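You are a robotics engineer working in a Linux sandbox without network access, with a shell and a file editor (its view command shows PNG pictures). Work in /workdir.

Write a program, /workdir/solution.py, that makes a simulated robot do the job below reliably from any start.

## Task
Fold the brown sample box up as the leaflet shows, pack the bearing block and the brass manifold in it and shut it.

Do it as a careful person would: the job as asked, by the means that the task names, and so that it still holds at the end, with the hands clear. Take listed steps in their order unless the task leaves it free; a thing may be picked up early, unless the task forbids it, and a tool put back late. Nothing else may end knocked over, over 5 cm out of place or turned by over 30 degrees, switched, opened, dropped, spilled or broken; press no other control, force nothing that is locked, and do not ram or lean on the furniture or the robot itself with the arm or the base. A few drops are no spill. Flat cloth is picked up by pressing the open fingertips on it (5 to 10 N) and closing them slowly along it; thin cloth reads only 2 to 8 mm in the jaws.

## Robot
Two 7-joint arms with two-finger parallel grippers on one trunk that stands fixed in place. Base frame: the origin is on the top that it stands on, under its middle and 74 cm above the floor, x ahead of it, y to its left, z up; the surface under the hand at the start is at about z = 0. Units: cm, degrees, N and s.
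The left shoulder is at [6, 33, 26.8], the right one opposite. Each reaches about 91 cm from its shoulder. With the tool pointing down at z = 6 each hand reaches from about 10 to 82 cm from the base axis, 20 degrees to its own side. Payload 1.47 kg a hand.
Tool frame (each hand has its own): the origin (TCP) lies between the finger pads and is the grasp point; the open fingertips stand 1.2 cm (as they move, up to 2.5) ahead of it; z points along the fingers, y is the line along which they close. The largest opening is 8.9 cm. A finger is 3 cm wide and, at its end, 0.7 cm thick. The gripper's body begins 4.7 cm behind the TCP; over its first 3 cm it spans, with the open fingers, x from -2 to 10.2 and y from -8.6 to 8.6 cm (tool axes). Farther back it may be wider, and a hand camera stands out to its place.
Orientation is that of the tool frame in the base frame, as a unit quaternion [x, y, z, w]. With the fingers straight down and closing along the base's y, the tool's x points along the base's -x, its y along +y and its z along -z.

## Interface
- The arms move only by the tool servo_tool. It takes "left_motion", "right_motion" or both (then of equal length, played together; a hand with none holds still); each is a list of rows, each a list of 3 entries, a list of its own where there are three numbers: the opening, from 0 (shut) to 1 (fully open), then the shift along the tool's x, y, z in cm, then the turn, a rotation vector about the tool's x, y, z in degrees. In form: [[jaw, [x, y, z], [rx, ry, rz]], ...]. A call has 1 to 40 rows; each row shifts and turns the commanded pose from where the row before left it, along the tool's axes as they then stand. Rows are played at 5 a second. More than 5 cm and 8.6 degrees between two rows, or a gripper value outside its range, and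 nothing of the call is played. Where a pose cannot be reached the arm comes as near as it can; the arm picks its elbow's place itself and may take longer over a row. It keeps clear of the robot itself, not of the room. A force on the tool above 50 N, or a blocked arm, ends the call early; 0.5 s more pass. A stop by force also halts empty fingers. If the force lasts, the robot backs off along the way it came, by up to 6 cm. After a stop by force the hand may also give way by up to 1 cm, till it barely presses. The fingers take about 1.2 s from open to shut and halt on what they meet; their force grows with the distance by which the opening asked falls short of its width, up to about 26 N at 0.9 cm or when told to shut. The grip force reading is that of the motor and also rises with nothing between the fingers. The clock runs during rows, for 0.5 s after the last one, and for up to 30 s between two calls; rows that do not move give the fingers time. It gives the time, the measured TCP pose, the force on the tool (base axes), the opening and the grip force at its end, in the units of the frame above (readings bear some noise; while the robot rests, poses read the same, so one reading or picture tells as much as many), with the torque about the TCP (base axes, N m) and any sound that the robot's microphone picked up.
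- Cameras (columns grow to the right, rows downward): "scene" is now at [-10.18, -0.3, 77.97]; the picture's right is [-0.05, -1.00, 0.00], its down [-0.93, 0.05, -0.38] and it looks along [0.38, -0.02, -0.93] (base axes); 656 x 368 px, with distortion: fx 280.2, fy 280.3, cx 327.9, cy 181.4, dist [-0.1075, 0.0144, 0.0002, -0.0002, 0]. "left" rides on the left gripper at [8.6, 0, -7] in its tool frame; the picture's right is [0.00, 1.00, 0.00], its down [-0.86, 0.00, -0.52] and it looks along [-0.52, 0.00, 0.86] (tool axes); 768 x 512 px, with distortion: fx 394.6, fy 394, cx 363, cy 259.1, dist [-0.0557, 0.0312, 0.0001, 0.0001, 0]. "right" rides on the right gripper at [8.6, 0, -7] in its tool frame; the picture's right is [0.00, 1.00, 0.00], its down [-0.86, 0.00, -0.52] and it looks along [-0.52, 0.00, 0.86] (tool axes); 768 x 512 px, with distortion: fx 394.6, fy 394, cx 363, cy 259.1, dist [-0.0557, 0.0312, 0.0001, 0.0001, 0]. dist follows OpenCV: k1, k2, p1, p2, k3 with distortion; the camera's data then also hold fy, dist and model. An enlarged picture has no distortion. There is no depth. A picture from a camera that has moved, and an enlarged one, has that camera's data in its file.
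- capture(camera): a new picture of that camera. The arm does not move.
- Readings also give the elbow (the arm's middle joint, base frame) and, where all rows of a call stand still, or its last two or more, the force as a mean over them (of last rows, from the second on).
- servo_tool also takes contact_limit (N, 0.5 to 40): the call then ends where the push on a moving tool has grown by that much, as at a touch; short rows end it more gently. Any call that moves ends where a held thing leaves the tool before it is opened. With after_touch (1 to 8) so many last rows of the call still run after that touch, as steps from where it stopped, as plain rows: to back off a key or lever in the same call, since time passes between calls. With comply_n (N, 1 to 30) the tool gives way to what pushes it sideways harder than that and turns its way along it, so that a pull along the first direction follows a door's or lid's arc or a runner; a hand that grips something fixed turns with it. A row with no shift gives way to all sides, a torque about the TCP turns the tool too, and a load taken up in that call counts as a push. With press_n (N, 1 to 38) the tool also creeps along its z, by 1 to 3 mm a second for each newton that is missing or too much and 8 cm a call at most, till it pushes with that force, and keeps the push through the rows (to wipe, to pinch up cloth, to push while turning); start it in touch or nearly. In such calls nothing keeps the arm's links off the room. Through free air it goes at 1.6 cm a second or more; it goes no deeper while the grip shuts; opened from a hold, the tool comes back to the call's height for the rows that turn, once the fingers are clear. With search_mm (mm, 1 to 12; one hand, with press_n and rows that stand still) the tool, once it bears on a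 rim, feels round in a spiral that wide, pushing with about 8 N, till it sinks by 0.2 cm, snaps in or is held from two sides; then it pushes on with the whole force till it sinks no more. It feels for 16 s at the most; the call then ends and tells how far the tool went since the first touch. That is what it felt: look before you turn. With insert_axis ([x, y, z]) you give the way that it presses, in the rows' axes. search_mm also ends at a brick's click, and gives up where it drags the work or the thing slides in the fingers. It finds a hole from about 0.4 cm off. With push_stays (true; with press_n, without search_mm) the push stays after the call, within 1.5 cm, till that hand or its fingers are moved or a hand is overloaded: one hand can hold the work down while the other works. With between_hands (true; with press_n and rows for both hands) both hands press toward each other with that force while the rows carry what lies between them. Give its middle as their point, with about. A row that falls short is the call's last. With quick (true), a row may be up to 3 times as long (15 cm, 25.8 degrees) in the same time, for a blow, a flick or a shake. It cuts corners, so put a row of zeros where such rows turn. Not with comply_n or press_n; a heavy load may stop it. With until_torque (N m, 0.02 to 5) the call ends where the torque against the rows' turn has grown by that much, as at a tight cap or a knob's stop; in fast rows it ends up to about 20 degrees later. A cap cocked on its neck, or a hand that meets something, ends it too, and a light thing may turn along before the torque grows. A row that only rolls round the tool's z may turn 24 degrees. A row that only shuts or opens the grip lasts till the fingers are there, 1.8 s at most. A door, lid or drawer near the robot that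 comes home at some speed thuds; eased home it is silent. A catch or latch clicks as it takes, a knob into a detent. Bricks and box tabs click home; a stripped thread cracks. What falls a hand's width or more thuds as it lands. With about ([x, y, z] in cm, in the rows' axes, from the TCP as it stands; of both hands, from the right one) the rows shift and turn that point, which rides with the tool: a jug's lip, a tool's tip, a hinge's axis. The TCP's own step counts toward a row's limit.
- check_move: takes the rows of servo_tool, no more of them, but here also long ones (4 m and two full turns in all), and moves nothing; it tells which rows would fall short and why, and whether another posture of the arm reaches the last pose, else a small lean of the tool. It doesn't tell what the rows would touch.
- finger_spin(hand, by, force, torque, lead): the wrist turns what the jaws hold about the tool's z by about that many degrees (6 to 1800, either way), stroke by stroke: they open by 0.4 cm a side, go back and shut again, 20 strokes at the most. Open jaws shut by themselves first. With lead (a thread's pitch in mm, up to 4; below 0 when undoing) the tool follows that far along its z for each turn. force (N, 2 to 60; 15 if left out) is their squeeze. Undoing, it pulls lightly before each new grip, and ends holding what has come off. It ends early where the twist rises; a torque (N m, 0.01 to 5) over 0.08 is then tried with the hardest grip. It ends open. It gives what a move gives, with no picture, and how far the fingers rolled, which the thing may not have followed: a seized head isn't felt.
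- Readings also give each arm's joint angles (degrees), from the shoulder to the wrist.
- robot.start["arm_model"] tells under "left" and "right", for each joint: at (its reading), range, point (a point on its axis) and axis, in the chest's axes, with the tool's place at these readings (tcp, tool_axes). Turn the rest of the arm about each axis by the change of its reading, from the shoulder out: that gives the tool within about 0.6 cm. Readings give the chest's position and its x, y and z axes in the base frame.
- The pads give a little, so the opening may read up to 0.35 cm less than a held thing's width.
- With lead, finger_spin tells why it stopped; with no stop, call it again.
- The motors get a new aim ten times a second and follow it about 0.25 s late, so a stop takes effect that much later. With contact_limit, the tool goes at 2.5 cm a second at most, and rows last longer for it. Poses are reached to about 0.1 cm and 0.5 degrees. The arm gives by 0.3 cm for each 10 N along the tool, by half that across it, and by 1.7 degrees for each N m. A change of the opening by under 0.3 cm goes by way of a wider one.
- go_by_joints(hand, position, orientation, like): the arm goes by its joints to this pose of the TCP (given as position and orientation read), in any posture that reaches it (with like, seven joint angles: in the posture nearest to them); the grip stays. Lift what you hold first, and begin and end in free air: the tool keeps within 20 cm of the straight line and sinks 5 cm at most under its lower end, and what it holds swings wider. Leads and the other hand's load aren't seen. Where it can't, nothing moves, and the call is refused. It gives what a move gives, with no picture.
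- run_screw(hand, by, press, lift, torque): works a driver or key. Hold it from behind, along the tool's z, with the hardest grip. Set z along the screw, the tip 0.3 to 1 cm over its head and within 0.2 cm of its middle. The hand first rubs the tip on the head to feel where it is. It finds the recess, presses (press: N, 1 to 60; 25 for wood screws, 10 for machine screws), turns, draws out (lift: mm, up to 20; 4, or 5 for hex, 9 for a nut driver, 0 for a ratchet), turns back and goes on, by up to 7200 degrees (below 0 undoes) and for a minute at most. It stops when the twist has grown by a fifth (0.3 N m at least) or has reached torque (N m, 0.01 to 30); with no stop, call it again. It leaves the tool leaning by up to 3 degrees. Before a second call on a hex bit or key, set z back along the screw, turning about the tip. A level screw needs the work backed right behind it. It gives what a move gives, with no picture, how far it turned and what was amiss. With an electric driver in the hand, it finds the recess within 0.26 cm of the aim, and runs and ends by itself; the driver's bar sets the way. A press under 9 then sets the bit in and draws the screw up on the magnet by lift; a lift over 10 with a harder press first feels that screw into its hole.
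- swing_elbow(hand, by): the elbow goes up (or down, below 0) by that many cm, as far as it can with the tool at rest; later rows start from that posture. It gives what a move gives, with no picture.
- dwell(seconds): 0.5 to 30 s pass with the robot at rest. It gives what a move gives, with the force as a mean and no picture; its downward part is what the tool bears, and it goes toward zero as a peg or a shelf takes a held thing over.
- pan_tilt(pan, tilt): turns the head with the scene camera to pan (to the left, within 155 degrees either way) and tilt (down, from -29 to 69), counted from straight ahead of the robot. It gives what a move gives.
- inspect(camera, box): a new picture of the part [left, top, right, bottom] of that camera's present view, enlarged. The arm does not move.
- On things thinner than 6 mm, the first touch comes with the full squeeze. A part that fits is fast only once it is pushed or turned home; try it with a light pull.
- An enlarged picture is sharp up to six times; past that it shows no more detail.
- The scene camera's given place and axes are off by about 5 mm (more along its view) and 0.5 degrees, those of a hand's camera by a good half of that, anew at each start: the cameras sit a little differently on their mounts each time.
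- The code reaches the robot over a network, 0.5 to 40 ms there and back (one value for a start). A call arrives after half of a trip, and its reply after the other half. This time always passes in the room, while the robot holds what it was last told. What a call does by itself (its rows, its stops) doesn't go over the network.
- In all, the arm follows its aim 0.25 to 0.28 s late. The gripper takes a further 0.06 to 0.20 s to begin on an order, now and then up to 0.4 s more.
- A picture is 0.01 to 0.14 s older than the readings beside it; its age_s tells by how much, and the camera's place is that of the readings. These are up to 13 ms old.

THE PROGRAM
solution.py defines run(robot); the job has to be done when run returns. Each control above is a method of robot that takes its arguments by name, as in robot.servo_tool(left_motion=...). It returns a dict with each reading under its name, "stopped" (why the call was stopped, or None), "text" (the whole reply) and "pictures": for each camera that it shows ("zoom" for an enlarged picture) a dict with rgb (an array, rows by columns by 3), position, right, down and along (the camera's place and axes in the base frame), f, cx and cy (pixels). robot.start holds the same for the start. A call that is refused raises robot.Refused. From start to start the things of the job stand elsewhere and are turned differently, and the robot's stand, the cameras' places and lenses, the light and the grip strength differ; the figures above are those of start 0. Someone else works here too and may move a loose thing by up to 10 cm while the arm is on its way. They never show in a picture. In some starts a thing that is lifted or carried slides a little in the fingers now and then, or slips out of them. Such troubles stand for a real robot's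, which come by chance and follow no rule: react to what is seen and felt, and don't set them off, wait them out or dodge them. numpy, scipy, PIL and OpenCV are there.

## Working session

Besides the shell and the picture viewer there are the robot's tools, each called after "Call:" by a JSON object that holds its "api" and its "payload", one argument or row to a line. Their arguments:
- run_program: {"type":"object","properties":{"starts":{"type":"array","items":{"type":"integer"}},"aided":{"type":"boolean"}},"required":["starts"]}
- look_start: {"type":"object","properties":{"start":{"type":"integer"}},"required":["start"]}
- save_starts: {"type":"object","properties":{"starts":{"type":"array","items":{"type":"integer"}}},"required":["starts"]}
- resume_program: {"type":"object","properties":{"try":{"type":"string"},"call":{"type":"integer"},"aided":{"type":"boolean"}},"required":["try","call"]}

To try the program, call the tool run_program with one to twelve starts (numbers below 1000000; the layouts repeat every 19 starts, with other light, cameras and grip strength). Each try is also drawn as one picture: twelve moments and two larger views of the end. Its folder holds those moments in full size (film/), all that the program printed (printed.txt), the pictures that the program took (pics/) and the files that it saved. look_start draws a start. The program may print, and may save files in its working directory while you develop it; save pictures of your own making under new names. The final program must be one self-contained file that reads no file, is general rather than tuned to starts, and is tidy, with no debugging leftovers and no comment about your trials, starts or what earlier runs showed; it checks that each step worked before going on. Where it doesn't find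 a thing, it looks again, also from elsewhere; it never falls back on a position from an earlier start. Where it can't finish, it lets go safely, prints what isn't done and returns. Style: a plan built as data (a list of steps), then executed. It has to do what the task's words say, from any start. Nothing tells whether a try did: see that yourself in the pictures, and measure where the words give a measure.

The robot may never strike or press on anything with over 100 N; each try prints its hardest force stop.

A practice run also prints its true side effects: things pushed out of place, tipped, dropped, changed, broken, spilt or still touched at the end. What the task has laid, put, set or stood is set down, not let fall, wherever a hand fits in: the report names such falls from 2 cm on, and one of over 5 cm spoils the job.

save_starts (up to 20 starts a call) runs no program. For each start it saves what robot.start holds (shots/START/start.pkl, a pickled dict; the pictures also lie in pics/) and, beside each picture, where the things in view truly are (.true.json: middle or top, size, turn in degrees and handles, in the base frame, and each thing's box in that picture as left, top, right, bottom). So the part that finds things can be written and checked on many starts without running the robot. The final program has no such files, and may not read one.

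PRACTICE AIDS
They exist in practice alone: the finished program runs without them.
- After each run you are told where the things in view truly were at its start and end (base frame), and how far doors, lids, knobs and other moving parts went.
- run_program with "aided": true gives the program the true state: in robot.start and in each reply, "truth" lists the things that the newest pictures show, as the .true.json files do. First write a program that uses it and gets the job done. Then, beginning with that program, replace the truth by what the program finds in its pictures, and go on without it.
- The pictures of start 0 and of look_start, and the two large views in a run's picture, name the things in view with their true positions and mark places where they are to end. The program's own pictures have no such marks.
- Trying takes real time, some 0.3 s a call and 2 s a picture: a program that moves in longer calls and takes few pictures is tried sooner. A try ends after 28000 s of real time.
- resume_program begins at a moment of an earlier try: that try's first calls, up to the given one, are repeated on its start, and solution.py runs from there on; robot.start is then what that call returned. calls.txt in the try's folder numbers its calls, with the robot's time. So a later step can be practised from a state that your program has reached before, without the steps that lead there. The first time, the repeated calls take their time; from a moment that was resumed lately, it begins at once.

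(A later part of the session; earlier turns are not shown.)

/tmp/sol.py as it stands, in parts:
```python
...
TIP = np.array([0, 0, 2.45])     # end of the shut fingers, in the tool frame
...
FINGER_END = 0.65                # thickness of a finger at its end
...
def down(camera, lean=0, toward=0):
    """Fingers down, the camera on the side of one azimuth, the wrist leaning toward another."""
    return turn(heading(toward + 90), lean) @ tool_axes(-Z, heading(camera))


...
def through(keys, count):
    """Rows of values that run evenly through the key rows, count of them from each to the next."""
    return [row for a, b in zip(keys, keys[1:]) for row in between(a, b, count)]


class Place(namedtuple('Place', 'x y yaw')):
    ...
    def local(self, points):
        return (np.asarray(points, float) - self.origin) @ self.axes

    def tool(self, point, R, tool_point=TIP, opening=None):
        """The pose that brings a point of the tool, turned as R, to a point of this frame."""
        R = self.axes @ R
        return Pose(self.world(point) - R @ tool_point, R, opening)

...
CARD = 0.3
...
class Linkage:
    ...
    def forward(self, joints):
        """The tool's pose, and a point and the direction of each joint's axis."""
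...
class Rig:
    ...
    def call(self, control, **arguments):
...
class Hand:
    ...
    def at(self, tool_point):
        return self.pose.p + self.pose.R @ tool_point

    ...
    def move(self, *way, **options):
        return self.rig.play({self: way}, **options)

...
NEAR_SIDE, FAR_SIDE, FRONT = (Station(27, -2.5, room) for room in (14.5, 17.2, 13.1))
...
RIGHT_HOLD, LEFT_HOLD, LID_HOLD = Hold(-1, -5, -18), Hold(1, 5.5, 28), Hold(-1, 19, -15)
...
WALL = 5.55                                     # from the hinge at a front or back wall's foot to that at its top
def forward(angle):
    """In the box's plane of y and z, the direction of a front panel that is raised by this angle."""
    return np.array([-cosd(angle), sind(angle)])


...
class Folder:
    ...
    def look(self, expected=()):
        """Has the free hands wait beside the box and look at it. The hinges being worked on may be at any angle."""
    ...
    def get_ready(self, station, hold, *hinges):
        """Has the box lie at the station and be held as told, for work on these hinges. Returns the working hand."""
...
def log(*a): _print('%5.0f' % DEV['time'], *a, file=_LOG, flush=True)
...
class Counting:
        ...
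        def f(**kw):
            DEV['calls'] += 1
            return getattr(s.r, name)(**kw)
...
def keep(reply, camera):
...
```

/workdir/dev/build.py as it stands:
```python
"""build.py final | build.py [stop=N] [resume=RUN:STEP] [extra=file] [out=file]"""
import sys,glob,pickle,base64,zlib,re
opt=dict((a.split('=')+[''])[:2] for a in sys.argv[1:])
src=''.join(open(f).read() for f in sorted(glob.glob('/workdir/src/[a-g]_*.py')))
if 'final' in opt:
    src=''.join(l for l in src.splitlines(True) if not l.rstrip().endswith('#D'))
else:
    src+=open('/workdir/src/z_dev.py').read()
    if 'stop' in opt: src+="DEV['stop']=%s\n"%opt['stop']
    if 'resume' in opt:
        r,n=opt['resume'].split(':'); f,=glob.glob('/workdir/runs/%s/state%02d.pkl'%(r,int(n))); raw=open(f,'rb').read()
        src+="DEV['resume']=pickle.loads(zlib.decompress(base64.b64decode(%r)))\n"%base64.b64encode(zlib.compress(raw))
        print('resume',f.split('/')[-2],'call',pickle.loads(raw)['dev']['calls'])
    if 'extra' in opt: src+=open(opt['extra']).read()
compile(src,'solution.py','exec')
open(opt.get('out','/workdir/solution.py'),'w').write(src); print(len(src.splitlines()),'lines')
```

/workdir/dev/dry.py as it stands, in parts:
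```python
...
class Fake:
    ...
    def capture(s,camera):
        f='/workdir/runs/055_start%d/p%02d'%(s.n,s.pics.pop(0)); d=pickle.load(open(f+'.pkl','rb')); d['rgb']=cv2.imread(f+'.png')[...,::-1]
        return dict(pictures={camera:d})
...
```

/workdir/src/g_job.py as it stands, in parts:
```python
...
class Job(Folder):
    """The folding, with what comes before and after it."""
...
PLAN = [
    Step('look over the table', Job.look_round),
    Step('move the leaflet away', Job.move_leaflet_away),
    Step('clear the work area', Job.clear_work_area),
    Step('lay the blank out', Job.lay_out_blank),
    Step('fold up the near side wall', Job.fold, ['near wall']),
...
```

```bash
cd /workdir; cat > src/x1.py <<'E'
def peek(self, tag, hand):
    r = self.rig.robot.capture(camera='left'); keep(r, 'left') if tag.startswith('*') else None
    T = {t['name'].replace('brown sample box', '').strip(): t for t in r['truth']}
    g = lambda n: T[n]['now'] if n in T else np.nan
    s = np.nan
    if 'inner wall' in T:
        t = T['inner wall']; d = (np.array(t['centre']) - t['pivot']) @ self.box.place.axes
        if 'handles' in t: d = (np.array(t['handles'][0]) - t['pivot']) @ self.box.place.axes
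        s = np.degrees(np.arctan2(d[2], -d[1])) % 360 - g('front wall') - g('inner wall')
    log('  %s f=%.0f s=%.0f(%.0f) i=%.0f ears %.0f %.0f walls %.1f %.1f' % (tag, g('front wall'), s, g('wall top'), g('inner wall'), g('left front ear'), g('right front ear'), g('left side'), g('right side')),
        'tip', self.box.place.local(hand.at(TIP))[1:], 'F', (hand.force @ self.box.place.axes).round()[1:], 'w', hand.width)
def curl(self):
    hand, R = self.get_ready(FRONT, LEFT_HOLD, 'front', 'inner'), down(0, 5, -90)
    def tip_at(y, z): return self.box.place.tool((0, y, z), R, opening=0)
    def behind(front, inner, along):
        strip = front + np.clip(inner - front - 25, (inner - front) / 2, 95)
        y, z = (-8.15, CARD / 2) + WALL * forward(front) + 0.7 * forward(strip) + along * forward(inner) + CARD / 2 * forward(inner - 90)
        return tip_at(y + FINGER_END * np.clip((inner - 180) / 15, -1, 1), z)
    keys = [(50, 68, 4.4), (68, 95, 4.4), (74, 120, 4.4), (77, 140, 4.3), (80, 160, 4.1), (84, 180, 4.0),
            (88, 200, 4.0), (89, 220, 4.2), (89, 243, 4.3)]
    hand.move(tip_at(-18, 13), tip_at(-17, 8), behind(*keys[0]))
    for a, b in zip(keys, keys[1:]):
        hand.move(*(behind(*key) for key in through([a, b], 7)), rest=2)
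        peek(self, ('*' if b[1] in (160, 200, 243) else '') + str(b), hand)
    self.rig.call('dwell', seconds=5); peek(self, 'dwelt', hand)
    hand.move(behind(89, 225, 4.3), behind(89, 210, 4.3), behind(88, 195, 4.5), tip_at(-2, 8), tip_at(-5, 13)); peek(self, '*free', hand)
    self.look({'front': 52, 'strip': 57, 'inner': 30})
_show = show
def show(hand, tag='', frame=None):
    if tag in ('roll', 'pinch', 'press'): peek(JOB[0], ('*' if tag != 'roll' else '') + tag, hand)
    else: _show(hand, tag, frame)
JOB = []
_init = Job.__init__
def init(self, robot): _init(self, robot); JOB.append(self)
Job.__init__ = init
PLAN[13] = PLAN[13]._replace(action=curl) if hasattr(PLAN[13], 'action') else PLAN[13]
TRIES = 1
E
cat src/g_job.py
```

```text
# ---------------------------------------------------------------- the job

WORK_AREA = at_height(rectangle(6, 44, -27.5, 36), 0)
TRIES = 3
TRIES = 2  #D


class Job(Folder):
    """The folding, with what comes before and after it."""

    def __init__(self, robot):
        rig = Rig(robot)
        table = Table(rig)
        super().__init__(rig, table, Mover(rig, table))
        self.set_aside = []

    def look_round(self):
        rig, table = self.rig, self.table
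        rig.play({hand: [raised(hand.aim, 40)._replace(opening=0)] for hand in rig.hands})
        rig.call('pan_tilt', pan=0, tilt=62)
        table.survey(table.things, at_least=2)
        table.rail.place = table.rail.place.moved(0, table.rail.place.local(table.leaflet.place.origin)[1])

    def place_for_leaflet(self):
        """A place against the rail that leaves the most room for folding."""
        table = self.table

        def merit(place):
            covered = footprint([table.leaflet.swept(place)], table.grid)
            return min(43.5, table.room_before(place)) - 0.1 * place.distance(table.leaflet.home) - 0.005 * (covered & ~table.bare).sum()

        return max([table.leaflet.place] + [table.rail.place.moved(-10.4, shift) for shift in range(-16, 17, 2)], key=merit)

    def park(self, needed, reserved=(), also=()):
        """Carries the loose things out of the zones that are needed now, to places outside the reserved ones too."""
        table = self.table
        for thing in table.loose:
            if footprint(needed, thing.rim()[:, 0], 1).any():
                others = [np.vstack(other.corners()) for other in table.things + table.stand if other is not thing]
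                spots = table.spots(thing, [*needed, *reserved, *others], 2.5, (0, -45, 45))
                self.note_moved(thing)
                self.mover.carry(thing, spots, also=also)

    def note_moved(self, thing):
        if thing not in (self.table.block, self.table.manifold, *self.set_aside):
            self.set_aside.append(thing)

    def areas_for_box(self):
        return [WORK_AREA, self.box.swept(Place(*FRONT[:2], 0))]

    def move_leaflet_away(self):
        leaflet, target = self.table.leaflet, self.place_for_leaflet()
        log('   leaflet to', np.array(target), self.table.room_before(target))  #D
        if leaflet.place.distance(target) > 0.7:
            self.park([leaflet.swept(target)], self.areas_for_box(), leaflet.corners(target))
            self.note_moved(leaflet)
            self.mover.slide_leaflet(target)
        if self.table.room_before(leaflet.place) < 38:
            raise Trouble('the leaflet leaves too little room')

    def clear_work_area(self):
        leaflet = self.table.leaflet
        self.park(self.areas_for_box(), [leaflet.swept(leaflet.home)])

    def lay_out_blank(self):
        """Drags the blank to where it is folded, and learns on it how the hands' cameras sit."""
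        table, views = self.table, []
        self.mover.drag_box(table.place_of(NEAR_SIDE))
        for camera, y in ((-90, 24), (0, 16), (90, 20)):
            poses = {hand: self.box.place.tool((0, 4 + hand.side * y, 22), down(camera * hand.side), opening=0) for hand in self.rig.hands}
            if views:
                self.rig.play({hand: [pose] for hand, pose in poses.items()})
            else:
                for hand, pose in poses.items():
                    hand.travel(pose, 22)
            views += table.views('left', 'right')
        if not table.follow(self.box, views) or fit(self.box, views, cameras=[table.cameras['left'], table.cameras['right']]) < 0.85:
            raise Trouble('the blank does not look as it should')
        told(self.box); log('   mounts', table.cameras['left'].mount, table.cameras['right'].mount)  #D

    def pack(self, part, x):
        """Lays a part on the box's bottom, lengthwise; the way leads round the lid where that allows a lower one."""
        thing, place = getattr(self.table, part), self.box.place
        routes = [()] + [place.world([(side, 27, 0), (side, -2, 0)])[:, :2] for side in (-13, 13)]
        if thing.place.distance(place.moved(x, 0)) > 1.5:
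            self.mover.carry(thing, [place.moved(x, 0, 90), place.moved(x, 0, -90)], CARD, routes)

    def push_box_aside(self):
        """Takes the box out of the way of the things that are to go back."""
        table, box = self.table, self.box
        table.block.place = table.manifold.place = None
        with_fingers = at_height(rectangle(-8.5, 8.5, -4.5, 4.5), 0)
        needed = [thing.swept(thing.home) if thing is table.leaflet else thing.home.world(with_fingers) for thing in self.set_aside]
        others = [np.vstack(other.corners()) for other in (table.leaflet, table.rail, table.stapler, *table.stand)]
        for _ in range(5):
            if not footprint(needed, box.rim()[:, 0], 0.7).any():
                return
            self.mover.push_box(table.spots(box, needed + others, 1.5))
        raise Trouble('the box is still in the way')

    def put_back(self):
        while self.set_aside:
            thing = self.set_aside[-1]
            if not thing.place.near(thing.home, 2, 8):
                if thing is self.table.leaflet:
                    self.mover.slide_leaflet(thing.home)
                else:
                    self.mover.carry(thing, [thing.home])
            self.set_aside.pop()

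    def stand_clear(self):
        for hand in self.rig.hands:
            self.table.look_out(hand)

    def let_go(self):
        """Sets down what a hand carries and draws both hands back, the holding one last."""
        for hand in sorted(self.rig.hands, key=lambda hand: bool(self.hold) and self.hold.side == hand.side):
            if self.hold and self.hold.side == hand.side:
                self.release()
            hand.let_go()

    def recover(self):
        self.let_go()
        lost = [thing for thing in self.table.things if thing.lost]
        if lost:
            self.table.survey(lost)


Step = namedtuple('Step', 'name action arguments', defaults=[()])
PLAN = [
    Step('look over the table', Job.look_round),
    Step('move the leaflet away', Job.move_leaflet_away),
    Step('clear the work area', Job.clear_work_area),
    Step('lay the blank out', Job.lay_out_blank),
    Step('fold up the near side wall', Job.fold, ['near wall']),
    Step('fold up the far side wall', Job.fold, ['far wall']),
    Step('fold in the far back ear', Job.fold_ear, ['far', 'back']),
    Step('fold in the far front ear', Job.fold_ear, ['far', 'front']),
    Step('straighten the far side wall', Job.straighten, ['far', LEFT_HOLD]),
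    Step('fold in the near front ear', Job.fold_ear, ['near', 'front']),
    Step('fold in the near back ear', Job.fold_ear, ['near', 'back']),
    Step('straighten the near side wall', Job.straighten, ['near', RIGHT_HOLD]),
    Step('fold up the front wall', Job.raise_front),
    Step('roll the inner wall over the ears', Job.curl_inner_wall),
    Step('click the tabs home', Job.lock_inner_wall),
    Step('fold the back wall', Job.fold_back),
    Step('fold the far wing', Job.fold, ['far wing']),
    Step('fold the near wing', Job.fold, ['near wing']),
    Step('fold the flap', Job.fold, ['flap']),
    Step('set the box on its bottom', Job.set_upright),
    Step('pack the bearing block', Job.pack, ['block', 3.1]),
    Step('pack the manifold', Job.pack, ['manifold', -3.5]),
    Step('shut the box', Job.shut),
    Step('push the box aside', Job.push_box_aside),
    Step('put back what was moved', Job.put_back),
    Step('take the hands away', Job.stand_clear)]


def attempt(job, step):
    """Tries a step a few times. Returns whether it worked."""
    for again in range(TRIES):
        try:
            if again:
                job.recover()
            step.action(job, *step.arguments)
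            return True
        except Trouble as trouble:
            print(f'Trying to {step.name}: {trouble}.')
            log('TROUBLE', trouble); [show(hand, '', job.box.place) for hand in job.rig.hands]  #D
    return False


def run(robot):
    job = Job(robot)
    for number, step in enumerate(PLAN):
        if skipped(job, number, step): continue  #D
        if not attempt(job, step):
            attempt(job, Step('let go', Job.let_go))
            print('Not done: ' + '; '.join(left.name for left in PLAN[number:]) + '.')
            return
    print('The box is folded, packed and shut.')
```

```bash
cd /workdir; python dev/build.py resume=067_start29:13 stop=15 extra=src/x1.py
```

```text
resume 067_start29 call 278
1781 lines
```

Call:
{"api": "resume_program", "payload": {
  "try": "067_start29",
  "call": 278,
  "aided": true
}}

```text
start 29: the program ran to its end; ended at 584 s after 64 calls; force stops 0; side effects: none; picture: runs/068_start29/film.png
truly, at the start (base frame, cm): brown sample box middle [15.3, -13.6, 0.2], turned 2.0 degrees; brown sample box inside top [15.3, -13.4, 0.3], turned 2.0 degrees; brass manifold middle [30.4, 34.0, 0.9], turned 74.0 degrees; leaflet middle [41.2, 0.6, 13.3], turned -95.0 degrees; stapler arm middle [39.5, -30.9, 4.1], turned to -0.0 degrees (shut 0.0, open 9.0); stapler middle [39.5, -31.0, 1.6], turned 77.0 degrees; brown sample box right lid wing middle [24.7, 8.5, 0.2], turned to 0.0 degrees (shut 90.0, open 0.0); brown sample box right front ear middle [27.1, -23.9, 0.2], turned to -0.0 degrees (shut 90.0, open 0.0); brown sample box right back ear middle [26.2, -2.4, 0.2], turned to 0.0 degrees (shut 90.0, open 0.0); brown sample box right side middle [26.7, -13.1, 0.2], turned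 to -0.0 degrees (shut 90.0, open 0.0); brown sample box lid middle [14.4, 7.7, 0.2], turned to 0.0 degrees (shut 90.0, open 0.0); brown sample box lid flap middle [14.0, 17.6, 0.2], turned to 0.0 degrees (shut 90.0, open 0.0); brown sample box front wall middle [15.7, -24.5, 0.2], turned to -0.0 degrees (shut 90.0, open 0.0); brown sample box wall top middle [15.9, -27.6, 0.2], turned to -0.0 degrees (shut 90.0, open 0.0); brown sample box inner wall middle [16.0, -30.6, 0.2], turned to -0.0 degrees (shut 90.0, open 0.0); brown sample box back wall middle [14.8, -2.7, 0.2], turned to -0.0 degrees (shut 90.0, open 0.0)
truly, at the end (base frame, cm): brown sample box middle [27.1, -2.6, 0.2], turned -2.0 degrees; bearing block middle [58.2, -34.1, 0.9], turned 135.0 degrees; brown sample box inside top [27.1, -2.4, 0.3], turned -2.0 degrees; brass manifold middle [30.0, 42.0, 0.9], turned 74.0 degrees; brown sample box left back ear middle [21.5, 5.7, 3.1], turned to 85.0 degrees (shut 90.0, open 0.0); brown sample box right back ear middle [33.4, 5.2, 3.2], turned to 85.9 degrees (shut 90.0, open 0.0); brown sample box back wall middle [27.5, 8.3, 0.2], turned to 0.0 degrees (shut 90.0, open 0.0); brown sample box lid middle [27.9, 18.7, 0.2], turned to -0.0 degrees (shut 90.0, open 0.0); brown sample box inner wall middle [26.8, -11.8, 6.3], turned to 69.9 degrees (shut 90.0, open 0.0); brown sample box wall top middle [26.7, -14.2, 4.8], turned to 33.4 degrees (shut 90.0, open 0.0); brown sample box left lid wing middle [17.6, 19.4, 0.2], turned to 0.1 degrees (shut 90.0, open 0.0); brown sample box left side middle [18.3, -2.3, 2.9], turned to 86.1 degrees (shut 90.0, open 0.0); brown sample box right lid wing middle [38.2, 18.7, 0.2], turned to 0.1 degrees (shut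 90.0, open 0.0); brown sample box right side middle [36.0, -2.9, 2.9], turned to 84.9 degrees (shut 90.0, open 0.0); brown sample box front wall middle [26.8, -12.5, 2.3], turned to 51.6 degrees (shut 90.0, open 0.0); stapler arm middle [39.9, -34.1, 4.1], turned to -0.0 degrees (shut 0.0, open 9.0)
truly, parts that move: stapler arm turns from 0 (shut) to 9 (open) degrees: -0 at the start, -0 to -0 on the way, -0 at the end; brown sample box right lid wing turns from 90 (shut) to 0 (open) degrees: 0 at the start, 0 to 0.2 on the way, 0.1 at the end; brown sample box right front ear turns from 90 (shut) to 0 (open) degrees: -0 at the start, -17.9 to 148.4 on the way, 86.4 at the end; brown sample box right back ear turns from 90 (shut) to 0 (open) degrees: 0 at the start, -17.9 to 147.9 on the way, 85.9 at the end; brown sample box right side turns from 90 (shut) to 0 (open) degrees: -0 at the start, -0 to 142.7 on the way, 84.9 at the end; brown sample box lid turns from 90 (shut) to 0 (open) degrees: 0 at the start, -0.5 to 0.2 on the way, -0 at the end; brown sample box lid flap turns from 90 (shut) to 0 (open) degrees: 0 at the start, 0 to 0.1 on the way, 0.1 at the end; brown sample box front wall turns from 90 (shut) to 0 (open) degrees: -0 at the start, -0.1 to 90.9 on the way, 51.6 at the end
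```

```bash
cd /workdir; cut -c1-170 runs/068_start29/log.txt | sed -e 's/  */ /g' | head -60; cat dev/sheet.py | head -20
```

```text
 494 == 13 roll the inner wall over the ears call 278 real 528
 500 (68, 95, 4.4) f=74 s=10(10) i=11 ears 87 87 walls 85.3 84.3 tip [-10.65 10.42] F [-1. 0.] w 0.01
 503 (74, 120, 4.4) f=86 s=12(11) i=13 ears 89 89 walls 85.2 84.2 tip [-8.13 10.1 ] F [-1. 0.] w 0.01
 505 (77, 140, 4.3) f=90 s=18(18) i=19 ears 91 91 walls 85.2 84.2 tip [-6.38 9.2 ] F [-1. 2.] w 0.01
 507 [62l] i=25 s=35 f=91 ffe=92 nfe=92
 507 *(80, 160, 4.1) f=91 s=35(35) i=25 ears 92 92 walls 85.2 84.2 tip [-5.28 7.89] F [-0. 5.] w 0.01
 510 (84, 180, 4.0) f=91 s=62(61) i=25 ears 98 97 walls 85.0 84.6 tip [-4.09 6.28] F [-2. 4.] w 0.01
 512 [63l] i=49 s=58 ffe=96 nfe=96
 512 *(88, 200, 4.0) f=91 s=58(58) i=49 ears 96 96 walls 85.2 85.2 tip [-3.02 4.85] F [-1. 5.] w 0.01
 514 (89, 220, 4.2) f=90 s=61(60) i=68 ears 93 93 walls 86.0 86.0 tip [-3.35 3.33] F [1. 3.] w 0.01
 517 [64l] i=92 s=61 f=88 ffe=89 nfe=89 fw=87
 517 *(89, 243, 4.3) f=88 s=61(61) i=92 ears 89 89 walls 86.8 86.8 tip [-4.48 2.25] F [3. 4.] w 0.01
 522 dwelt f=88 s=62(62) i=93 ears 89 89 walls 87.1 87.1 tip [-4.57 2.13] F [2. 3.] w 0.01
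 524 [65l] i=54 fw=85 s=34 ffe=86 f=52 nfe=86
 524 *free f=52 s=34(34) i=54 ears 86 86 walls 86.1 84.9 tip [-4.74 13.1 ] F [-1. 2.] w 0.01
 528 <66> box (27.2 -2.6 -1.8) err -0.02 0.09 0.2 nw=88 fw=85 fbe=88 ffe=88 nfe=88 nbe=88 f=48 s=57 i=23 sh 1.00
 528 <66> box (27.2 -2.6 -1.8) err -0.03 0.10 0.2 sh 1.00
 528 == 14 click the tabs home call 301 real 582
 539 roll f=85 s=19(18) i=84 ears 89 89 walls 85.6 84.6 tip [-5.89 4.03] F [-9. 12.] w 5.56
 541 roll f=85 s=25(25) i=92 ears 89 89 walls 85.6 84.6 tip [-6.02 2.86] F [-8. 9.] w 5.2
 543 roll f=86 s=21(21) i=106 ears 89 89 walls 85.6 85.5 tip [-6.15 2.11] F [-4. 8.] w 4.71
 544 roll f=89 s=41(40) i=110 ears 90 90 walls 87.5 87.5 tip [-6.74 0.98] F [-4. 2.] w 3.31
 546 roll f=89 s=51(51) i=112 ears 90 90 walls 87.6 87.2 tip [-7.16 0.7 ] F [-7. 6.] w 2.44
 547 roll f=90 s=53(53) i=118 ears 90 90 walls 87.6 87.5 tip [-7.56 0.56] F [-6. 5.] w 1.62
 549 roll f=90 s=59(58) i=120 ears 90 90 walls 87.7 87.7 tip [-7.82 0.86] F [-3. -0.] w 1.04
 553 [67l] f=90 i=119 s=60 nfe=90 ffe=90 nw=88 fw=88
 553 *pinch f=90 s=60(60) i=119 ears 90 90 walls 87.9 87.8 tip [-7.91 0.65] F [-4. -0.] w 0.92
 563 [68l] i=84 s=37 f=53 ffe=92 nw=90 fw=90
 563 *press f=53 s=37(37) i=84 ears 89 92 walls 90.3 90.0 tip [-7.44 5.78] F [-1. 16.] w 0.0
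 569 [69l] ffe=95 nfe=92
 569 *press f=53 s=37(37) i=84 ears 92 95 walls 90.2 89.9 tip [-7.41 5.76] F [-3. 16.] w 0.0
 575 *press f=53 s=38(37) i=84 ears 91 94 walls 90.2 89.8 tip [-7.4 5.75] F [-2. 17.] w 0.0
 580 [71r] nw=86 fw=85 nfe=86 ffe=86 i=70
 580 <71> box (27.2 -2.7 -1.9) err -0.02 -0.01 0.1 s=86 i=110 sh 1.00
 580 <71> box (27.2 -2.7 -1.9) err -0.02 -0.01 0.1 sh 1.00
 580 TROUBLE the tabs have not clicked home
 580 l tip [-0.07 5.6 0.31] err [ 0.33 -0.41 0.72] F [-1 -1 29] w 0.01 [ 144 -26 -105 167 7 -11 26]
 580 r tip [ -0.04 -21.99 24.87] err [-0.08 -0.11 -0.13] F [0 0 0] w 0.0 [ 12 -54 7 151 6 83 107]
 584 PRINT Not done: click the tabs home; fold the back wall; fold the far wing; fold the near wing; fold the f
 584 END call 342 real 659
import sys,cv2,glob,os,numpy as np
d=max(glob.glob('/workdir/runs/*/'),key=os.path.getmtime)
a=sys.argv[1:]
if a and a[0].startswith('r'): d=glob.glob('/workdir/runs/%s_*/'%a[0][1:])[0]; a=a[1:]
ims=[]
for k in a:
    im=cv2.imread(d+('p%02d.png'%int(k) if k.isdigit() else k+'.png'))
    w=600 if len(a)<=4 else 450
    im=cv2.resize(im,(w,int(w*im.shape[0]/im.shape[1])),interpolation=cv2.INTER_AREA)
    im=cv2.copyMakeBorder(im,0,max(0,w*2//3-im.shape[0]),0,0,0)[:w*2//3]
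    cv2.putText(im,k,(5,22),0,0.7,(0,255,255),2); ims.append(im)
n=2 if len(a)<=4 else 3
while len(ims)%n: ims.append(ims[0]*0)
cv2.imwrite('/workdir/v/a.png',np.vstack([np.hstack(ims[i:i+n]) for i in range(0,len(ims),n)]))
```

```bash
cd /workdir; python - <<'E'
s=open('src/x1.py').read()
a=s.index("    def behind("); b=s.index("    self.look({'front': 52")
s=s[:a]+'''    hand.move(tip_at(-18, 13), tip_at(-17, 8.5))
    for y, z in [(-9.5, 8.7), (-7.7, 8.5), (-6.1, 7.4), (-5.6, 6.6), (-5.5, 5.8), (-5.6, 4.9), (-5.6, 4.6), (-5.4, 5.7), (-3.4, 5.3), (-3.1, 4.5), (-3.6, 3), (-4.8, 1.9)]:
        hand.move(tip_at(y, z), step=0.5, rest=2)
        peek(self, ('*' if z in (4.6, 1.9) else '') + str((y, z)), hand)
    self.rig.call('dwell', seconds=5); peek(self, 'dwelt', hand)
    hand.move(tip_at(-3.6, 2.8), tip_at(-3, 3.7), tip_at(-2.6, 4.7), tip_at(-2, 8), tip_at(-5, 13)); peek(self, '*free', hand)
'''+s[b:]
open('src/x1.py','w').write(s)
E
python dev/build.py resume=067_start29:13 stop=15 extra=src/x1.py
```

```text
resume 067_start29 call 278
1775 lines
```

Call:
{"api": "resume_program", "payload": {
  "try": "067_start29",
  "call": 278,
  "aided": true
}}

```text
start 29: the program ran to its end; ended at 584 s after 72 calls; force stops 0; side effects: none; picture: runs/069_start29/film.png
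truly, at the start (base frame, cm): brown sample box middle [15.3, -13.6, 0.2], turned 2.0 degrees; brown sample box inside top [15.3, -13.4, 0.3], turned 2.0 degrees; brass manifold middle [30.4, 34.0, 0.9], turned 74.0 degrees; leaflet middle [41.2, 0.6, 13.3], turned -95.0 degrees; stapler arm middle [39.5, -30.9, 4.1], turned to -0.0 degrees (shut 0.0, open 9.0); stapler middle [39.5, -31.0, 1.6], turned 77.0 degrees; brown sample box right lid wing middle [24.7, 8.5, 0.2], turned to 0.0 degrees (shut 90.0, open 0.0); brown sample box right front ear middle [27.1, -23.9, 0.2], turned to -0.0 degrees (shut 90.0, open 0.0); brown sample box right back ear middle [26.2, -2.4, 0.2], turned to 0.0 degrees (shut 90.0, open 0.0); brown sample box right side middle [26.7, -13.1, 0.2], turned to -0.0 degrees (shut 90.0, open 0.0); brown sample box lid middle [14.4, 7.7, 0.2], turned to 0.0 degrees (shut 90.0, open 0.0); brown sample box lid flap middle [14.0, 17.6, 0.2], turned to 0.0 degrees (shut 90.0, open 0.0); brown sample box front wall middle [15.7, -24.5, 0.2], turned to -0.0 degrees (shut 90.0, open 0.0); brown sample box wall top middle [15.9, -27.6, 0.2], turned to -0.0 degrees (shut 90.0, open 0.0); brown sample box inner wall middle [16.0, -30.6, 0.2], turned to -0.0 degrees (shut 90.0, open 0.0); brown sample box back wall middle [14.8, -2.7, 0.2], turned to -0.0 degrees (shut 90.0, open 0.0)
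truly, at the end (base frame, cm): brown sample box middle [27.2, -2.6, 0.2], turned -2.0 degrees; bearing block middle [58.2, -34.1, 0.9], turned 135.0 degrees; brown sample box inside top [27.2, -2.4, 0.3], turned -2.0 degrees; brass manifold middle [30.0, 42.0, 0.9], turned 74.0 degrees; brown sample box left back ear middle [21.5, 5.7, 3.1], turned to 85.0 degrees (shut 90.0, open 0.0); brown sample box right back ear middle [33.4, 5.3, 3.2], turned to 85.9 degrees (shut 90.0, open 0.0); brown sample box back wall middle [27.5, 8.3, 0.2], turned to 0.1 degrees (shut 90.0, open 0.0); brown sample box lid middle [27.9, 18.7, 0.2], turned to -0.1 degrees (shut 90.0, open 0.0); brown sample box wall top middle [26.9, -14.1, 4.8], turned to 39.5 degrees (shut 90.0, open 0.0); brown sample box inner wall middle [27.0, -11.5, 6.0], turned to 70.1 degrees (shut 90.0, open 0.0); brown sample box left lid wing middle [17.5, 19.4, 0.2], turned to 0.1 degrees (shut 90.0, open 0.0); brown sample box left side middle [18.4, -2.3, 2.9], turned to 86.1 degrees (shut 90.0, open 0.0); brown sample box right lid wing middle [38.2, 18.8, 0.2], turned to 0.1 degrees (shut 90.0, open 0.0); brown sample box right side middle [36.1, -2.8, 2.9], turned to 84.9 degrees (shut 90.0, open 0.0); brown sample box front wall middle [26.9, -12.4, 2.3], turned to 51.8 degrees (shut 90.0, open 0.0); stapler arm middle [39.9, -34.1, 4.1], turned to -0.0 degrees (shut 0.0, open 9.0)
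truly, parts that move: stapler arm turns from 0 (shut) to 9 (open) degrees: -0 at the start, -0 to -0 on the way, -0 at the end; brown sample box right lid wing turns from 90 (shut) to 0 (open) degrees: 0 at the start, 0 to 0.1 on the way, 0.1 at the end; brown sample box right front ear turns from 90 (shut) to 0 (open) degrees: -0 at the start, -0 to 101.8 on the way, 86.4 at the end; brown sample box right back ear turns from 90 (shut) to 0 (open) degrees: 0 at the start, 0 to 86 on the way, 85.9 at the end; brown sample box right side turns from 90 (shut) to 0 (open) degrees: -0 at the start, -0 to 90.1 on the way, 84.9 at the end; brown sample box lid turns from 90 (shut) to 0 (open) degrees: 0 at the start, -0.5 to 0 on the way, -0.1 at the end; brown sample box lid flap turns from 90 (shut) to 0 (open) degrees: 0 at the start, 0 to 0.1 on the way, 0.1 at the end; brown sample box front wall turns from 90 (shut) to 0 (open) degrees: -0 at the start, -0 to 91.4 on the way, 51.8 at the end
```

```bash
cd /workdir; cut -c1-150 runs/069_start29/log.txt | sed -e 's/  */ /g' | grep -v '\[[0-9]*[lr]\]' | head -60
```

```text
 494 == 13 roll the inner wall over the ears call 278 real 1
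 502 (-9.5, 8.7) f=83 s=10(10) i=11 ears 89 88 walls 85.3 84.2 tip [-9.31 8.73] F [-1. 0.] w 0.01
 504 (-7.7, 8.5) f=90 s=13(13) i=14 ears 91 91 walls 85.2 84.2 tip [-7.59 8.52] F [-2. -0.] w 0.01
 505 (-6.1, 7.4) f=91 s=34(34) i=24 ears 103 100 walls 84.9 84.0 tip [-6.1 7.43] F [-4. 3.] w 0.01
 507 (-5.6, 6.6) f=91 s=51(50) i=24 ears 104 102 walls 84.7 83.9 tip [-5.53 6.72] F [-4. 4.] w 0.01
 508 (-5.5, 5.8) f=91 s=62(62) i=25 ears 104 102 walls 84.6 84.1 tip [-5.32 6.14] F [-4. 9.] w 0.01
 509 (-5.6, 4.9) f=91 s=60(59) i=35 ears 104 102 walls 84.8 84.6 tip [-5.33 5.91] F [-6. 23.] w 0.01
 510 *(-5.6, 4.6) f=91 s=58(58) i=40 ears 103 101 walls 85.4 85.0 tip [-5.35 5.79] F [-7. 27.] w 0.01
 512 (-5.4, 5.7) f=91 s=62(61) i=34 ears 97 96 walls 85.6 85.2 tip [-5.32 5.92] F [-1. 5.] w 0.01
 514 (-3.4, 5.3) f=91 s=64(65) i=35 ears 96 96 walls 85.8 85.7 tip [-3.28 5.37] F [-1. 3.] w 0.01
 515 (-3.1, 4.5) f=91 s=65(65) i=44 ears 95 95 walls 85.9 85.9 tip [-2.89 4.65] F [-1. 4.] w 0.01
 517 (-3.6, 3) f=91 s=64(64) i=66 ears 94 94 walls 86.5 86.5 tip [-3.32 3.16] F [1. 5.] w 0.01
 519 *(-4.8, 1.9) f=88 s=69(69) i=85 ears 89 89 walls 87.3 87.3 tip [-4.48 2.13] F [3. 3.] w 0.01
 524 dwelt f=88 s=69(69) i=85 ears 89 89 walls 87.5 87.5 tip [-4.52 2.09] F [2. 3.] w 0.01
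 526 *free f=52 s=40(39) i=49 ears 86 86 walls 86.1 84.9 tip [-4.88 12.82] F [-0. 1.] w 0.01
 530 <65> box (27.2 -2.5 -1.9) err 0.00 0.19 0.1 nw=87 fw=85 fbe=88 ffe=88 nfe=88 nbe=88 f=48 s=57 i=20 sh 1.00
 530 <65> box (27.2 -2.5 -1.9) err -0.00 0.20 0.1 sh 1.00
 530 == 14 click the tabs home call 309 real 74
 540 roll f=87 s=24(24) i=78 ears 89 89 walls 85.6 84.6 tip [-5.85 4.11] F [-9. 15.] w 5.64
 542 roll f=86 s=32(32) i=84 ears 89 89 walls 85.6 84.6 tip [-6.03 2.98] F [-11. 11.] w 5.35
 543 roll f=87 s=28(27) i=102 ears 89 89 walls 85.6 85.0 tip [-6.21 2.03] F [-6. 7.] w 4.69
 545 roll f=88 s=47(46) i=102 ears 89 89 walls 86.5 86.5 tip [-6.71 1.14] F [-7. 5.] w 3.51
 547 roll f=90 s=56(56) i=113 ears 90 90 walls 87.3 87.3 tip [-7.52 0.63] F [-12. 8.] w 1.92
 548 roll f=90 s=59(58) i=112 ears 90 90 walls 87.7 87.7 tip [-7.59 0.59] F [-9. 5.] w 1.71
 550 roll f=90 s=60(59) i=119 ears 90 90 walls 87.8 87.8 tip [-7.9 0.73] F [-6. -5.] w 1.02
 554 *pinch f=90 s=61(61) i=119 ears 90 90 walls 87.9 87.9 tip [-7.93 0.7 ] F [-4. -5.] w 0.92
 563 *press f=54 s=42(42) i=79 ears 90 92 walls 90.3 90.0 tip [-7.39 5.78] F [-1. 16.] w 0.0
 569 *press f=53 s=42(42) i=79 ears 89 91 walls 90.3 90.1 tip [-7.38 5.76] F [-1. 15.] w 0.0
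 575 *press f=53 s=41(41) i=80 ears 92 94 walls 90.3 90.0 tip [-7.33 5.76] F [-3. 20.] w 0.0
 580 <70> box (27.2 -2.6 -1.7) err -0.12 -0.02 0.3 s=86 i=110 sh 0.99
 580 <70> box (27.2 -2.6 -1.7) err -0.11 -0.02 0.3 sh 0.99
 580 TROUBLE the tabs have not clicked home
 580 l tip [-0.01 5.53 0.31] err [ 0.36 -0.4 0.72] F [ 0 2 28] w 0.0 [ 144 -26 -105 167 7 -11 26]
 580 r tip [ -0.01 -21.84 24.94] err [ 0.05 0.02 -0.06] F [0 0 0] w 0.0 [ 10 -54 8 150 7 83 106]
 584 PRINT Not done: click the tabs home; fold the back wall; fold the far wing; fold the near wing; fold the f
 584 END call 350 real 156
```

```bash
cd /workdir; python - <<'E'
s=open('src/x1.py').read()
a=s.index("    hand.move(tip_at(-18, 13)"); b=s.index("        hand.move(tip_at(y, z), step")
s=s[:a]+'''    hand.move(tip_at(-18, 13), tip_at(-17, 9.5))
    for y, z in [(-8.1, 10.1), (-6.4, 9.2), (-5.6, 8.1), (-5.9, 7), (-6.1, 6.1), (-6.1, 5.3), (-6.0, 4.6), (-5.4, 5.5), (-3.6, 5.0), (-3.3, 4.2), (-3.8, 3), (-4.8, 1.9)]:
'''+s[b:]
open('src/x1.py','w').write(s)
E
python dev/build.py resume=067_start29:13 stop=15 extra=src/x1.py
```

```text
resume 067_start29 call 278
1775 lines
```

Call:
{"api": "resume_program", "payload": {
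  "try": "067_start29",
  "call": 278,
  "aided": true
}}

```text
start 29: the program ran to its end; ended at 584 s after 72 calls; force stops 0; side effects: none; picture: runs/070_start29/film.png
truly, at the start (base frame, cm): brown sample box middle [15.3, -13.6, 0.2], turned 2.0 degrees; brown sample box inside top [15.3, -13.4, 0.3], turned 2.0 degrees; brass manifold middle [30.4, 34.0, 0.9], turned 74.0 degrees; leaflet middle [41.2, 0.6, 13.3], turned -95.0 degrees; stapler arm middle [39.5, -30.9, 4.1], turned to -0.0 degrees (shut 0.0, open 9.0); stapler middle [39.5, -31.0, 1.6], turned 77.0 degrees; brown sample box right lid wing middle [24.7, 8.5, 0.2], turned to 0.0 degrees (shut 90.0, open 0.0); brown sample box right front ear middle [27.1, -23.9, 0.2], turned to -0.0 degrees (shut 90.0, open 0.0); brown sample box right back ear middle [26.2, -2.4, 0.2], turned to 0.0 degrees (shut 90.0, open 0.0); brown sample box right side middle [26.7, -13.1, 0.2], turned to -0.0 degrees (shut 90.0, open 0.0); brown sample box lid middle [14.4, 7.7, 0.2], turned to 0.0 degrees (shut 90.0, open 0.0); brown sample box lid flap middle [14.0, 17.6, 0.2], turned to 0.0 degrees (shut 90.0, open 0.0); brown sample box front wall middle [15.7, -24.5, 0.2], turned to -0.0 degrees (shut 90.0, open 0.0); brown sample box wall top middle [15.9, -27.6, 0.2], turned to -0.0 degrees (shut 90.0, open 0.0); brown sample box inner wall middle [16.0, -30.6, 0.2], turned to -0.0 degrees (shut 90.0, open 0.0); brown sample box back wall middle [14.8, -2.7, 0.2], turned to -0.0 degrees (shut 90.0, open 0.0)
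truly, at the end (base frame, cm): brown sample box middle [27.1, -2.6, 0.2], turned -2.0 degrees; bearing block middle [58.2, -34.1, 0.9], turned 135.0 degrees; brown sample box inside top [27.2, -2.4, 0.3], turned -2.0 degrees; brass manifold middle [30.0, 42.0, 0.9], turned 74.0 degrees; brown sample box inner wall middle [26.6, -17.3, 6.2], turned to 7.3 degrees (shut 90.0, open 0.0); brown sample box left back ear middle [21.5, 5.7, 3.1], turned to 85.0 degrees (shut 90.0, open 0.0); brown sample box right back ear middle [33.4, 5.2, 3.2], turned to 85.9 degrees (shut 90.0, open 0.0); brown sample box back wall middle [27.5, 8.3, 0.2], turned to 0.0 degrees (shut 90.0, open 0.0); brown sample box lid middle [27.9, 18.7, 0.2], turned to -0.0 degrees (shut 90.0, open 0.0); brown sample box wall top middle [26.7, -15.3, 3.8], turned to 5.1 degrees (shut 90.0, open 0.0); brown sample box left lid wing middle [17.6, 19.4, 0.2], turned to 0.1 degrees (shut 90.0, open 0.0); brown sample box left side middle [18.3, -2.3, 2.9], turned to 85.5 degrees (shut 90.0, open 0.0); brown sample box right lid wing middle [38.2, 18.7, 0.2], turned to 0.1 degrees (shut 90.0, open 0.0); brown sample box right side middle [36.1, -2.9, 2.9], turned to 84.4 degrees (shut 90.0, open 0.0); brown sample box front wall middle [26.8, -12.9, 1.9], turned to 38.6 degrees (shut 90.0, open 0.0); brown sample box right front ear middle [32.9, -10.8, 3.2], turned to 86.4 degrees (shut 90.0, open 0.0)
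truly, parts that move: stapler arm turns from 0 (shut) to 9 (open) degrees: -0 at the start, -0 to -0 on the way, -0 at the end; brown sample box right lid wing turns from 90 (shut) to 0 (open) degrees: 0 at the start, 0 to 0.1 on the way, 0.1 at the end; brown sample box right front ear turns from 90 (shut) to 0 (open) degrees: -0 at the start, -0 to 86.5 on the way, 86.4 at the end; brown sample box right back ear turns from 90 (shut) to 0 (open) degrees: 0 at the start, 0 to 86 on the way, 85.9 at the end; brown sample box right side turns from 90 (shut) to 0 (open) degrees: -0 at the start, -0 to 84.5 on the way, 84.4 at the end; brown sample box lid turns from 90 (shut) to 0 (open) degrees: 0 at the start, -0.4 to 0 on the way, -0 at the end; brown sample box lid flap turns from 90 (shut) to 0 (open) degrees: 0 at the start, 0 to 0.1 on the way, 0.1 at the end; brown sample box front wall turns from 90 (shut) to 0 (open) degrees: -0 at the start, -0 to 48 on the way, 38.6 at the end
```

```bash
cd /workdir; cut -c1-150 runs/070_start29/log.txt | sed -e 's/  */ /g' | grep -v '\[[0-9]*[lr]\]' | head -60
```

```text
 494 == 13 roll the inner wall over the ears call 278 real 1
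 502 (-8.1, 10.1) f=48 s=8(8) i=10 ears 86 86 walls 85.6 84.5 tip [-7.87 10.06] F [ 0. -0.] w 0.01
 504 (-6.4, 9.2) f=48 s=8(8) i=10 ears 86 86 walls 85.6 84.5 tip [-6.27 9.22] F [ 0. -0.] w 0.01
 505 (-5.6, 8.1) f=48 s=8(8) i=10 ears 86 86 walls 85.6 84.5 tip [-5.37 8.09] F [0. 0.] w 0.01
 507 (-5.9, 7) f=48 s=8(8) i=10 ears 86 86 walls 85.6 84.5 tip [-5.65 7.03] F [ 0. -0.] w 0.01
 508 (-6.1, 6.1) f=48 s=8(8) i=10 ears 86 86 walls 85.6 84.4 tip [-5.88 6.11] F [ 0. -0.] w 0.01
 510 (-6.1, 5.3) f=48 s=8(8) i=10 ears 86 86 walls 85.6 84.4 tip [-5.9 5.33] F [0. 0.] w 0.01
 511 *(-6.0, 4.6) f=48 s=8(8) i=10 ears 86 86 walls 85.6 84.4 tip [-5.81 4.63] F [-0. -0.] w 0.01
 512 (-5.4, 5.5) f=48 s=8(8) i=10 ears 86 86 walls 85.6 84.4 tip [-5.23 5.53] F [-0. 0.] w 0.01
 514 (-3.6, 5.0) f=48 s=8(8) i=10 ears 86 86 walls 85.6 84.4 tip [-3.37 4.96] F [-0. 0.] w 0.01
 516 (-3.3, 4.2) f=48 s=8(8) i=10 ears 86 86 walls 85.6 84.4 tip [-3.03 4.17] F [-0. 0.] w 0.01
 517 (-3.8, 3) f=48 s=8(8) i=10 ears 86 86 walls 85.6 84.4 tip [-3.61 2.92] F [-0. -0.] w 0.01
 519 *(-4.8, 1.9) f=48 s=8(8) i=10 ears 86 86 walls 85.6 84.4 tip [-4.64 1.89] F [0. 0.] w 0.01
 524 dwelt f=48 s=8(8) i=10 ears 86 86 walls 85.6 84.4 tip [-4.63 1.9 ] F [0. 0.] w 0.01
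 526 *free f=48 s=8(8) i=10 ears 86 86 walls 85.6 84.4 tip [-4.72 12.83] F [1. 1.] w 0.01
 530 <65> box (27.2 -2.5 -1.9) err -0.04 0.24 0.1 nw=87 fw=84 fbe=88 ffe=88 nfe=88 nbe=88 f=43 s=57 i=107 sh 0.61
 530 <65> box (27.2 -2.5 -1.9) err -0.04 0.24 0.1 i=120 sh 1.00
 530 == 14 click the tabs home call 309 real 70
 540 roll f=38 s=5(5) i=7 ears 86 86 walls 85.6 84.4 tip [-5.43 3.67] F [ 0. -0.] w 4.95
 542 roll f=38 s=5(5) i=7 ears 86 86 walls 85.6 84.4 tip [-5.48 2.76] F [0. 0.] w 4.68
 544 roll f=38 s=5(5) i=7 ears 86 86 walls 85.6 84.4 tip [-5.86 1.88] F [0. 0.] w 4.03
 545 roll f=38 s=5(5) i=7 ears 86 86 walls 85.6 84.4 tip [-6.22 1.12] F [ 0. -0.] w 3.27
 547 roll f=38 s=5(5) i=7 ears 86 86 walls 85.6 84.4 tip [-6.73 0.58] F [-0. 0.] w 2.22
 548 roll f=38 s=5(5) i=7 ears 86 86 walls 85.6 84.4 tip [-7.14 0.49] F [-0. -0.] w 1.46
 550 roll f=38 s=5(5) i=7 ears 86 86 walls 85.6 84.4 tip [-7.48 1.03] F [ 0. -0.] w 0.93
 553 *pinch f=38 s=5(5) i=7 ears 86 86 walls 85.6 84.4 tip [-7.59 0.81] F [ 0. -0.] w 0.0
 562 *press f=38 s=6(5) i=7 ears 86 86 walls 85.5 84.4 tip [-7.46 5.07] F [ 0. -0.] w 0.03
 568 *press f=38 s=6(5) i=7 ears 86 86 walls 85.5 84.4 tip [-7.42 5.11] F [-0. 0.] w 0.03
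 574 *press f=38 s=6(5) i=7 ears 86 86 walls 85.5 84.4 tip [-7.5 5.05] F [0. 0.] w 0.03
 579 <70> box (27.1 -2.5 -1.9) err -0.07 0.20 0.1 f=15 s=86 i=63 sh 0.98
 579 <70> box (27.2 -2.5 -1.8) err -0.03 0.20 0.2 i=56 sh 0.97
 579 TROUBLE the tabs have not clicked home
 579 l tip [-0.03 5.37 0.3 ] err [ 0.34 -0.43 0.71] F [ 1 1 29] w 0.0 [ 144 -26 -105 167 7 -11 26]
 579 r tip [ 0.04 -21.82 24.95] err [ 0.08 0.12 -0.05] F [ 0 -1 0] w 0.03 [ 12 -54 7 150 6 83 108]
 584 PRINT Not done: click the tabs home; fold the back wall; fold the far wing; fold the near wing; fold the f
 584 END call 350 real 152
```

```bash
cd /workdir; python - <<'E'
s=open('src/x1.py').read()
s=s.replace("tip_at(-17, 9.5))","tip_at(-18, 7), tip_at(-14, 8), tip_at(-10.5, 9.6))")
open('src/x1.py','w').write(s)
E
python dev/build.py resume=067_start29:13 stop=15 extra=src/x1.py
```

```text
resume 067_start29 call 278
1775 lines
```

Call:
{"api": "resume_program", "payload": {
  "try": "067_start29",
  "call": 278,
  "aided": true
}}

```text
start 29: the program ran to its end; ended at 569 s after 61 calls; force stops 0; side effects: sb box is still touched; picture: runs/071_start29/film.png
truly, at the start (base frame, cm): brown sample box middle [15.3, -13.6, 0.2], turned 2.0 degrees; brown sample box inside top [15.3, -13.4, 0.3], turned 2.0 degrees; brass manifold middle [30.4, 34.0, 0.9], turned 74.0 degrees; leaflet middle [41.2, 0.6, 13.3], turned -95.0 degrees; stapler arm middle [39.5, -30.9, 4.1], turned to -0.0 degrees (shut 0.0, open 9.0); stapler middle [39.5, -31.0, 1.6], turned 77.0 degrees; brown sample box right lid wing middle [24.7, 8.5, 0.2], turned to 0.0 degrees (shut 90.0, open 0.0); brown sample box right front ear middle [27.1, -23.9, 0.2], turned to -0.0 degrees (shut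 90.0, open 0.0); brown sample box right back ear middle [26.2, -2.4, 0.2], turned to 0.0 degrees (shut 90.0, open 0.0); brown sample box right side middle [26.7, -13.1, 0.2], turned to -0.0 degrees (shut 90.0, open 0.0); brown sample box lid middle [14.4, 7.7, 0.2], turned to 0.0 degrees (shut 90.0, open 0.0); brown sample box lid flap middle [14.0, 17.6, 0.2], turned to 0.0 degrees (shut 90.0, open 0.0); brown sample box front wall middle [15.7, -24.5, 0.2], turned to -0.0 degrees (shut 90.0, open 0.0); brown sample box wall top middle [15.9, -27.6, 0.2], turned to -0.0 degrees (shut 90.0, open 0.0); brown sample box inner wall middle [16.0, -30.6, 0.2], turned to -0.0 degrees (shut 90.0, open 0.0); brown sample box back wall middle [14.8, -2.7, 0.2], turned to -0.0 degrees (shut 90.0, open 0.0)
truly, at the end (base frame, cm): brown sample box middle [27.2, -2.6, 0.1], turned -2.0 degrees; bearing block middle [58.2, -34.1, 0.9], turned 135.0 degrees; brown sample box inside top [27.2, -2.5, 0.3], turned -2.0 degrees; brass manifold middle [30.0, 42.0, 0.9], turned 74.0 degrees; brown sample box back wall middle [27.6, 8.3, 0.2], turned to 0.4 degrees (shut 90.0, open 0.0); brown sample box left back ear middle [21.7, 5.6, 2.9], turned to 85.0 degrees (shut 90.0, open 0.0); brown sample box right back ear middle [33.3, 5.2, 2.9], turned to 85.9 degrees (shut 90.0, open 0.0); brown sample box left side middle [18.5, -2.4, 2.9], turned to 89.0 degrees (shut 90.0, open 0.0); brown sample box right side middle [35.9, -2.9, 2.9], turned to 89.0 degrees (shut 90.0, open 0.0); brown sample box inner wall middle [27.0, -10.1, 3.0], turned to 94.9 degrees (shut 90.0, open 0.0); brown sample box lid middle [27.9, 18.7, 0.2], turned to -0.5 degrees (shut 90.0, open 0.0); brown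 sample box front wall middle [27.0, -10.8, 2.9], turned to 89.5 degrees (shut 90.0, open 0.0); brown sample box wall top middle [27.0, -10.5, 5.7], turned to 84.3 degrees (shut 90.0, open 0.0); brown sample box right front ear middle [32.8, -10.7, 3.0], turned to 89.6 degrees (shut 90.0, open 0.0); brown sample box left lid wing middle [17.6, 19.3, 0.2], turned to 0.1 degrees (shut 90.0, open 0.0); brown sample box lid flap middle [28.2, 28.6, 0.2], turned to 0.1 degrees (shut 90.0, open 0.0)
truly, parts that move: stapler arm turns from 0 (shut) to 9 (open) degrees: -0 at the start, -0 to -0 on the way, -0 at the end; brown sample box right lid wing turns from 90 (shut) to 0 (open) degrees: 0 at the start, 0 to 0 on the way, 0 at the end; brown sample box right front ear turns from 90 (shut) to 0 (open) degrees: -0 at the start, -0 to 94.9 on the way, 89.6 at the end; brown sample box right back ear turns from 90 (shut) to 0 (open) degrees: 0 at the start, 0 to 86 on the way, 85.9 at the end; brown sample box right side turns from 90 (shut) to 0 (open) degrees: -0 at the start, -0 to 90.2 on the way, 89 at the end; brown sample box lid turns from 90 (shut) to 0 (open) degrees: 0 at the start, -0.5 to 0 on the way, -0.5 at the end; brown sample box lid flap turns from 90 (shut) to 0 (open) degrees: 0 at the start, 0 to 0.1 on the way, 0.1 at the end; brown sample box front wall turns from 90 (shut) to 0 (open) degrees: -0 at the start, -0 to 90.6 on the way, 89.5 at the end
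```

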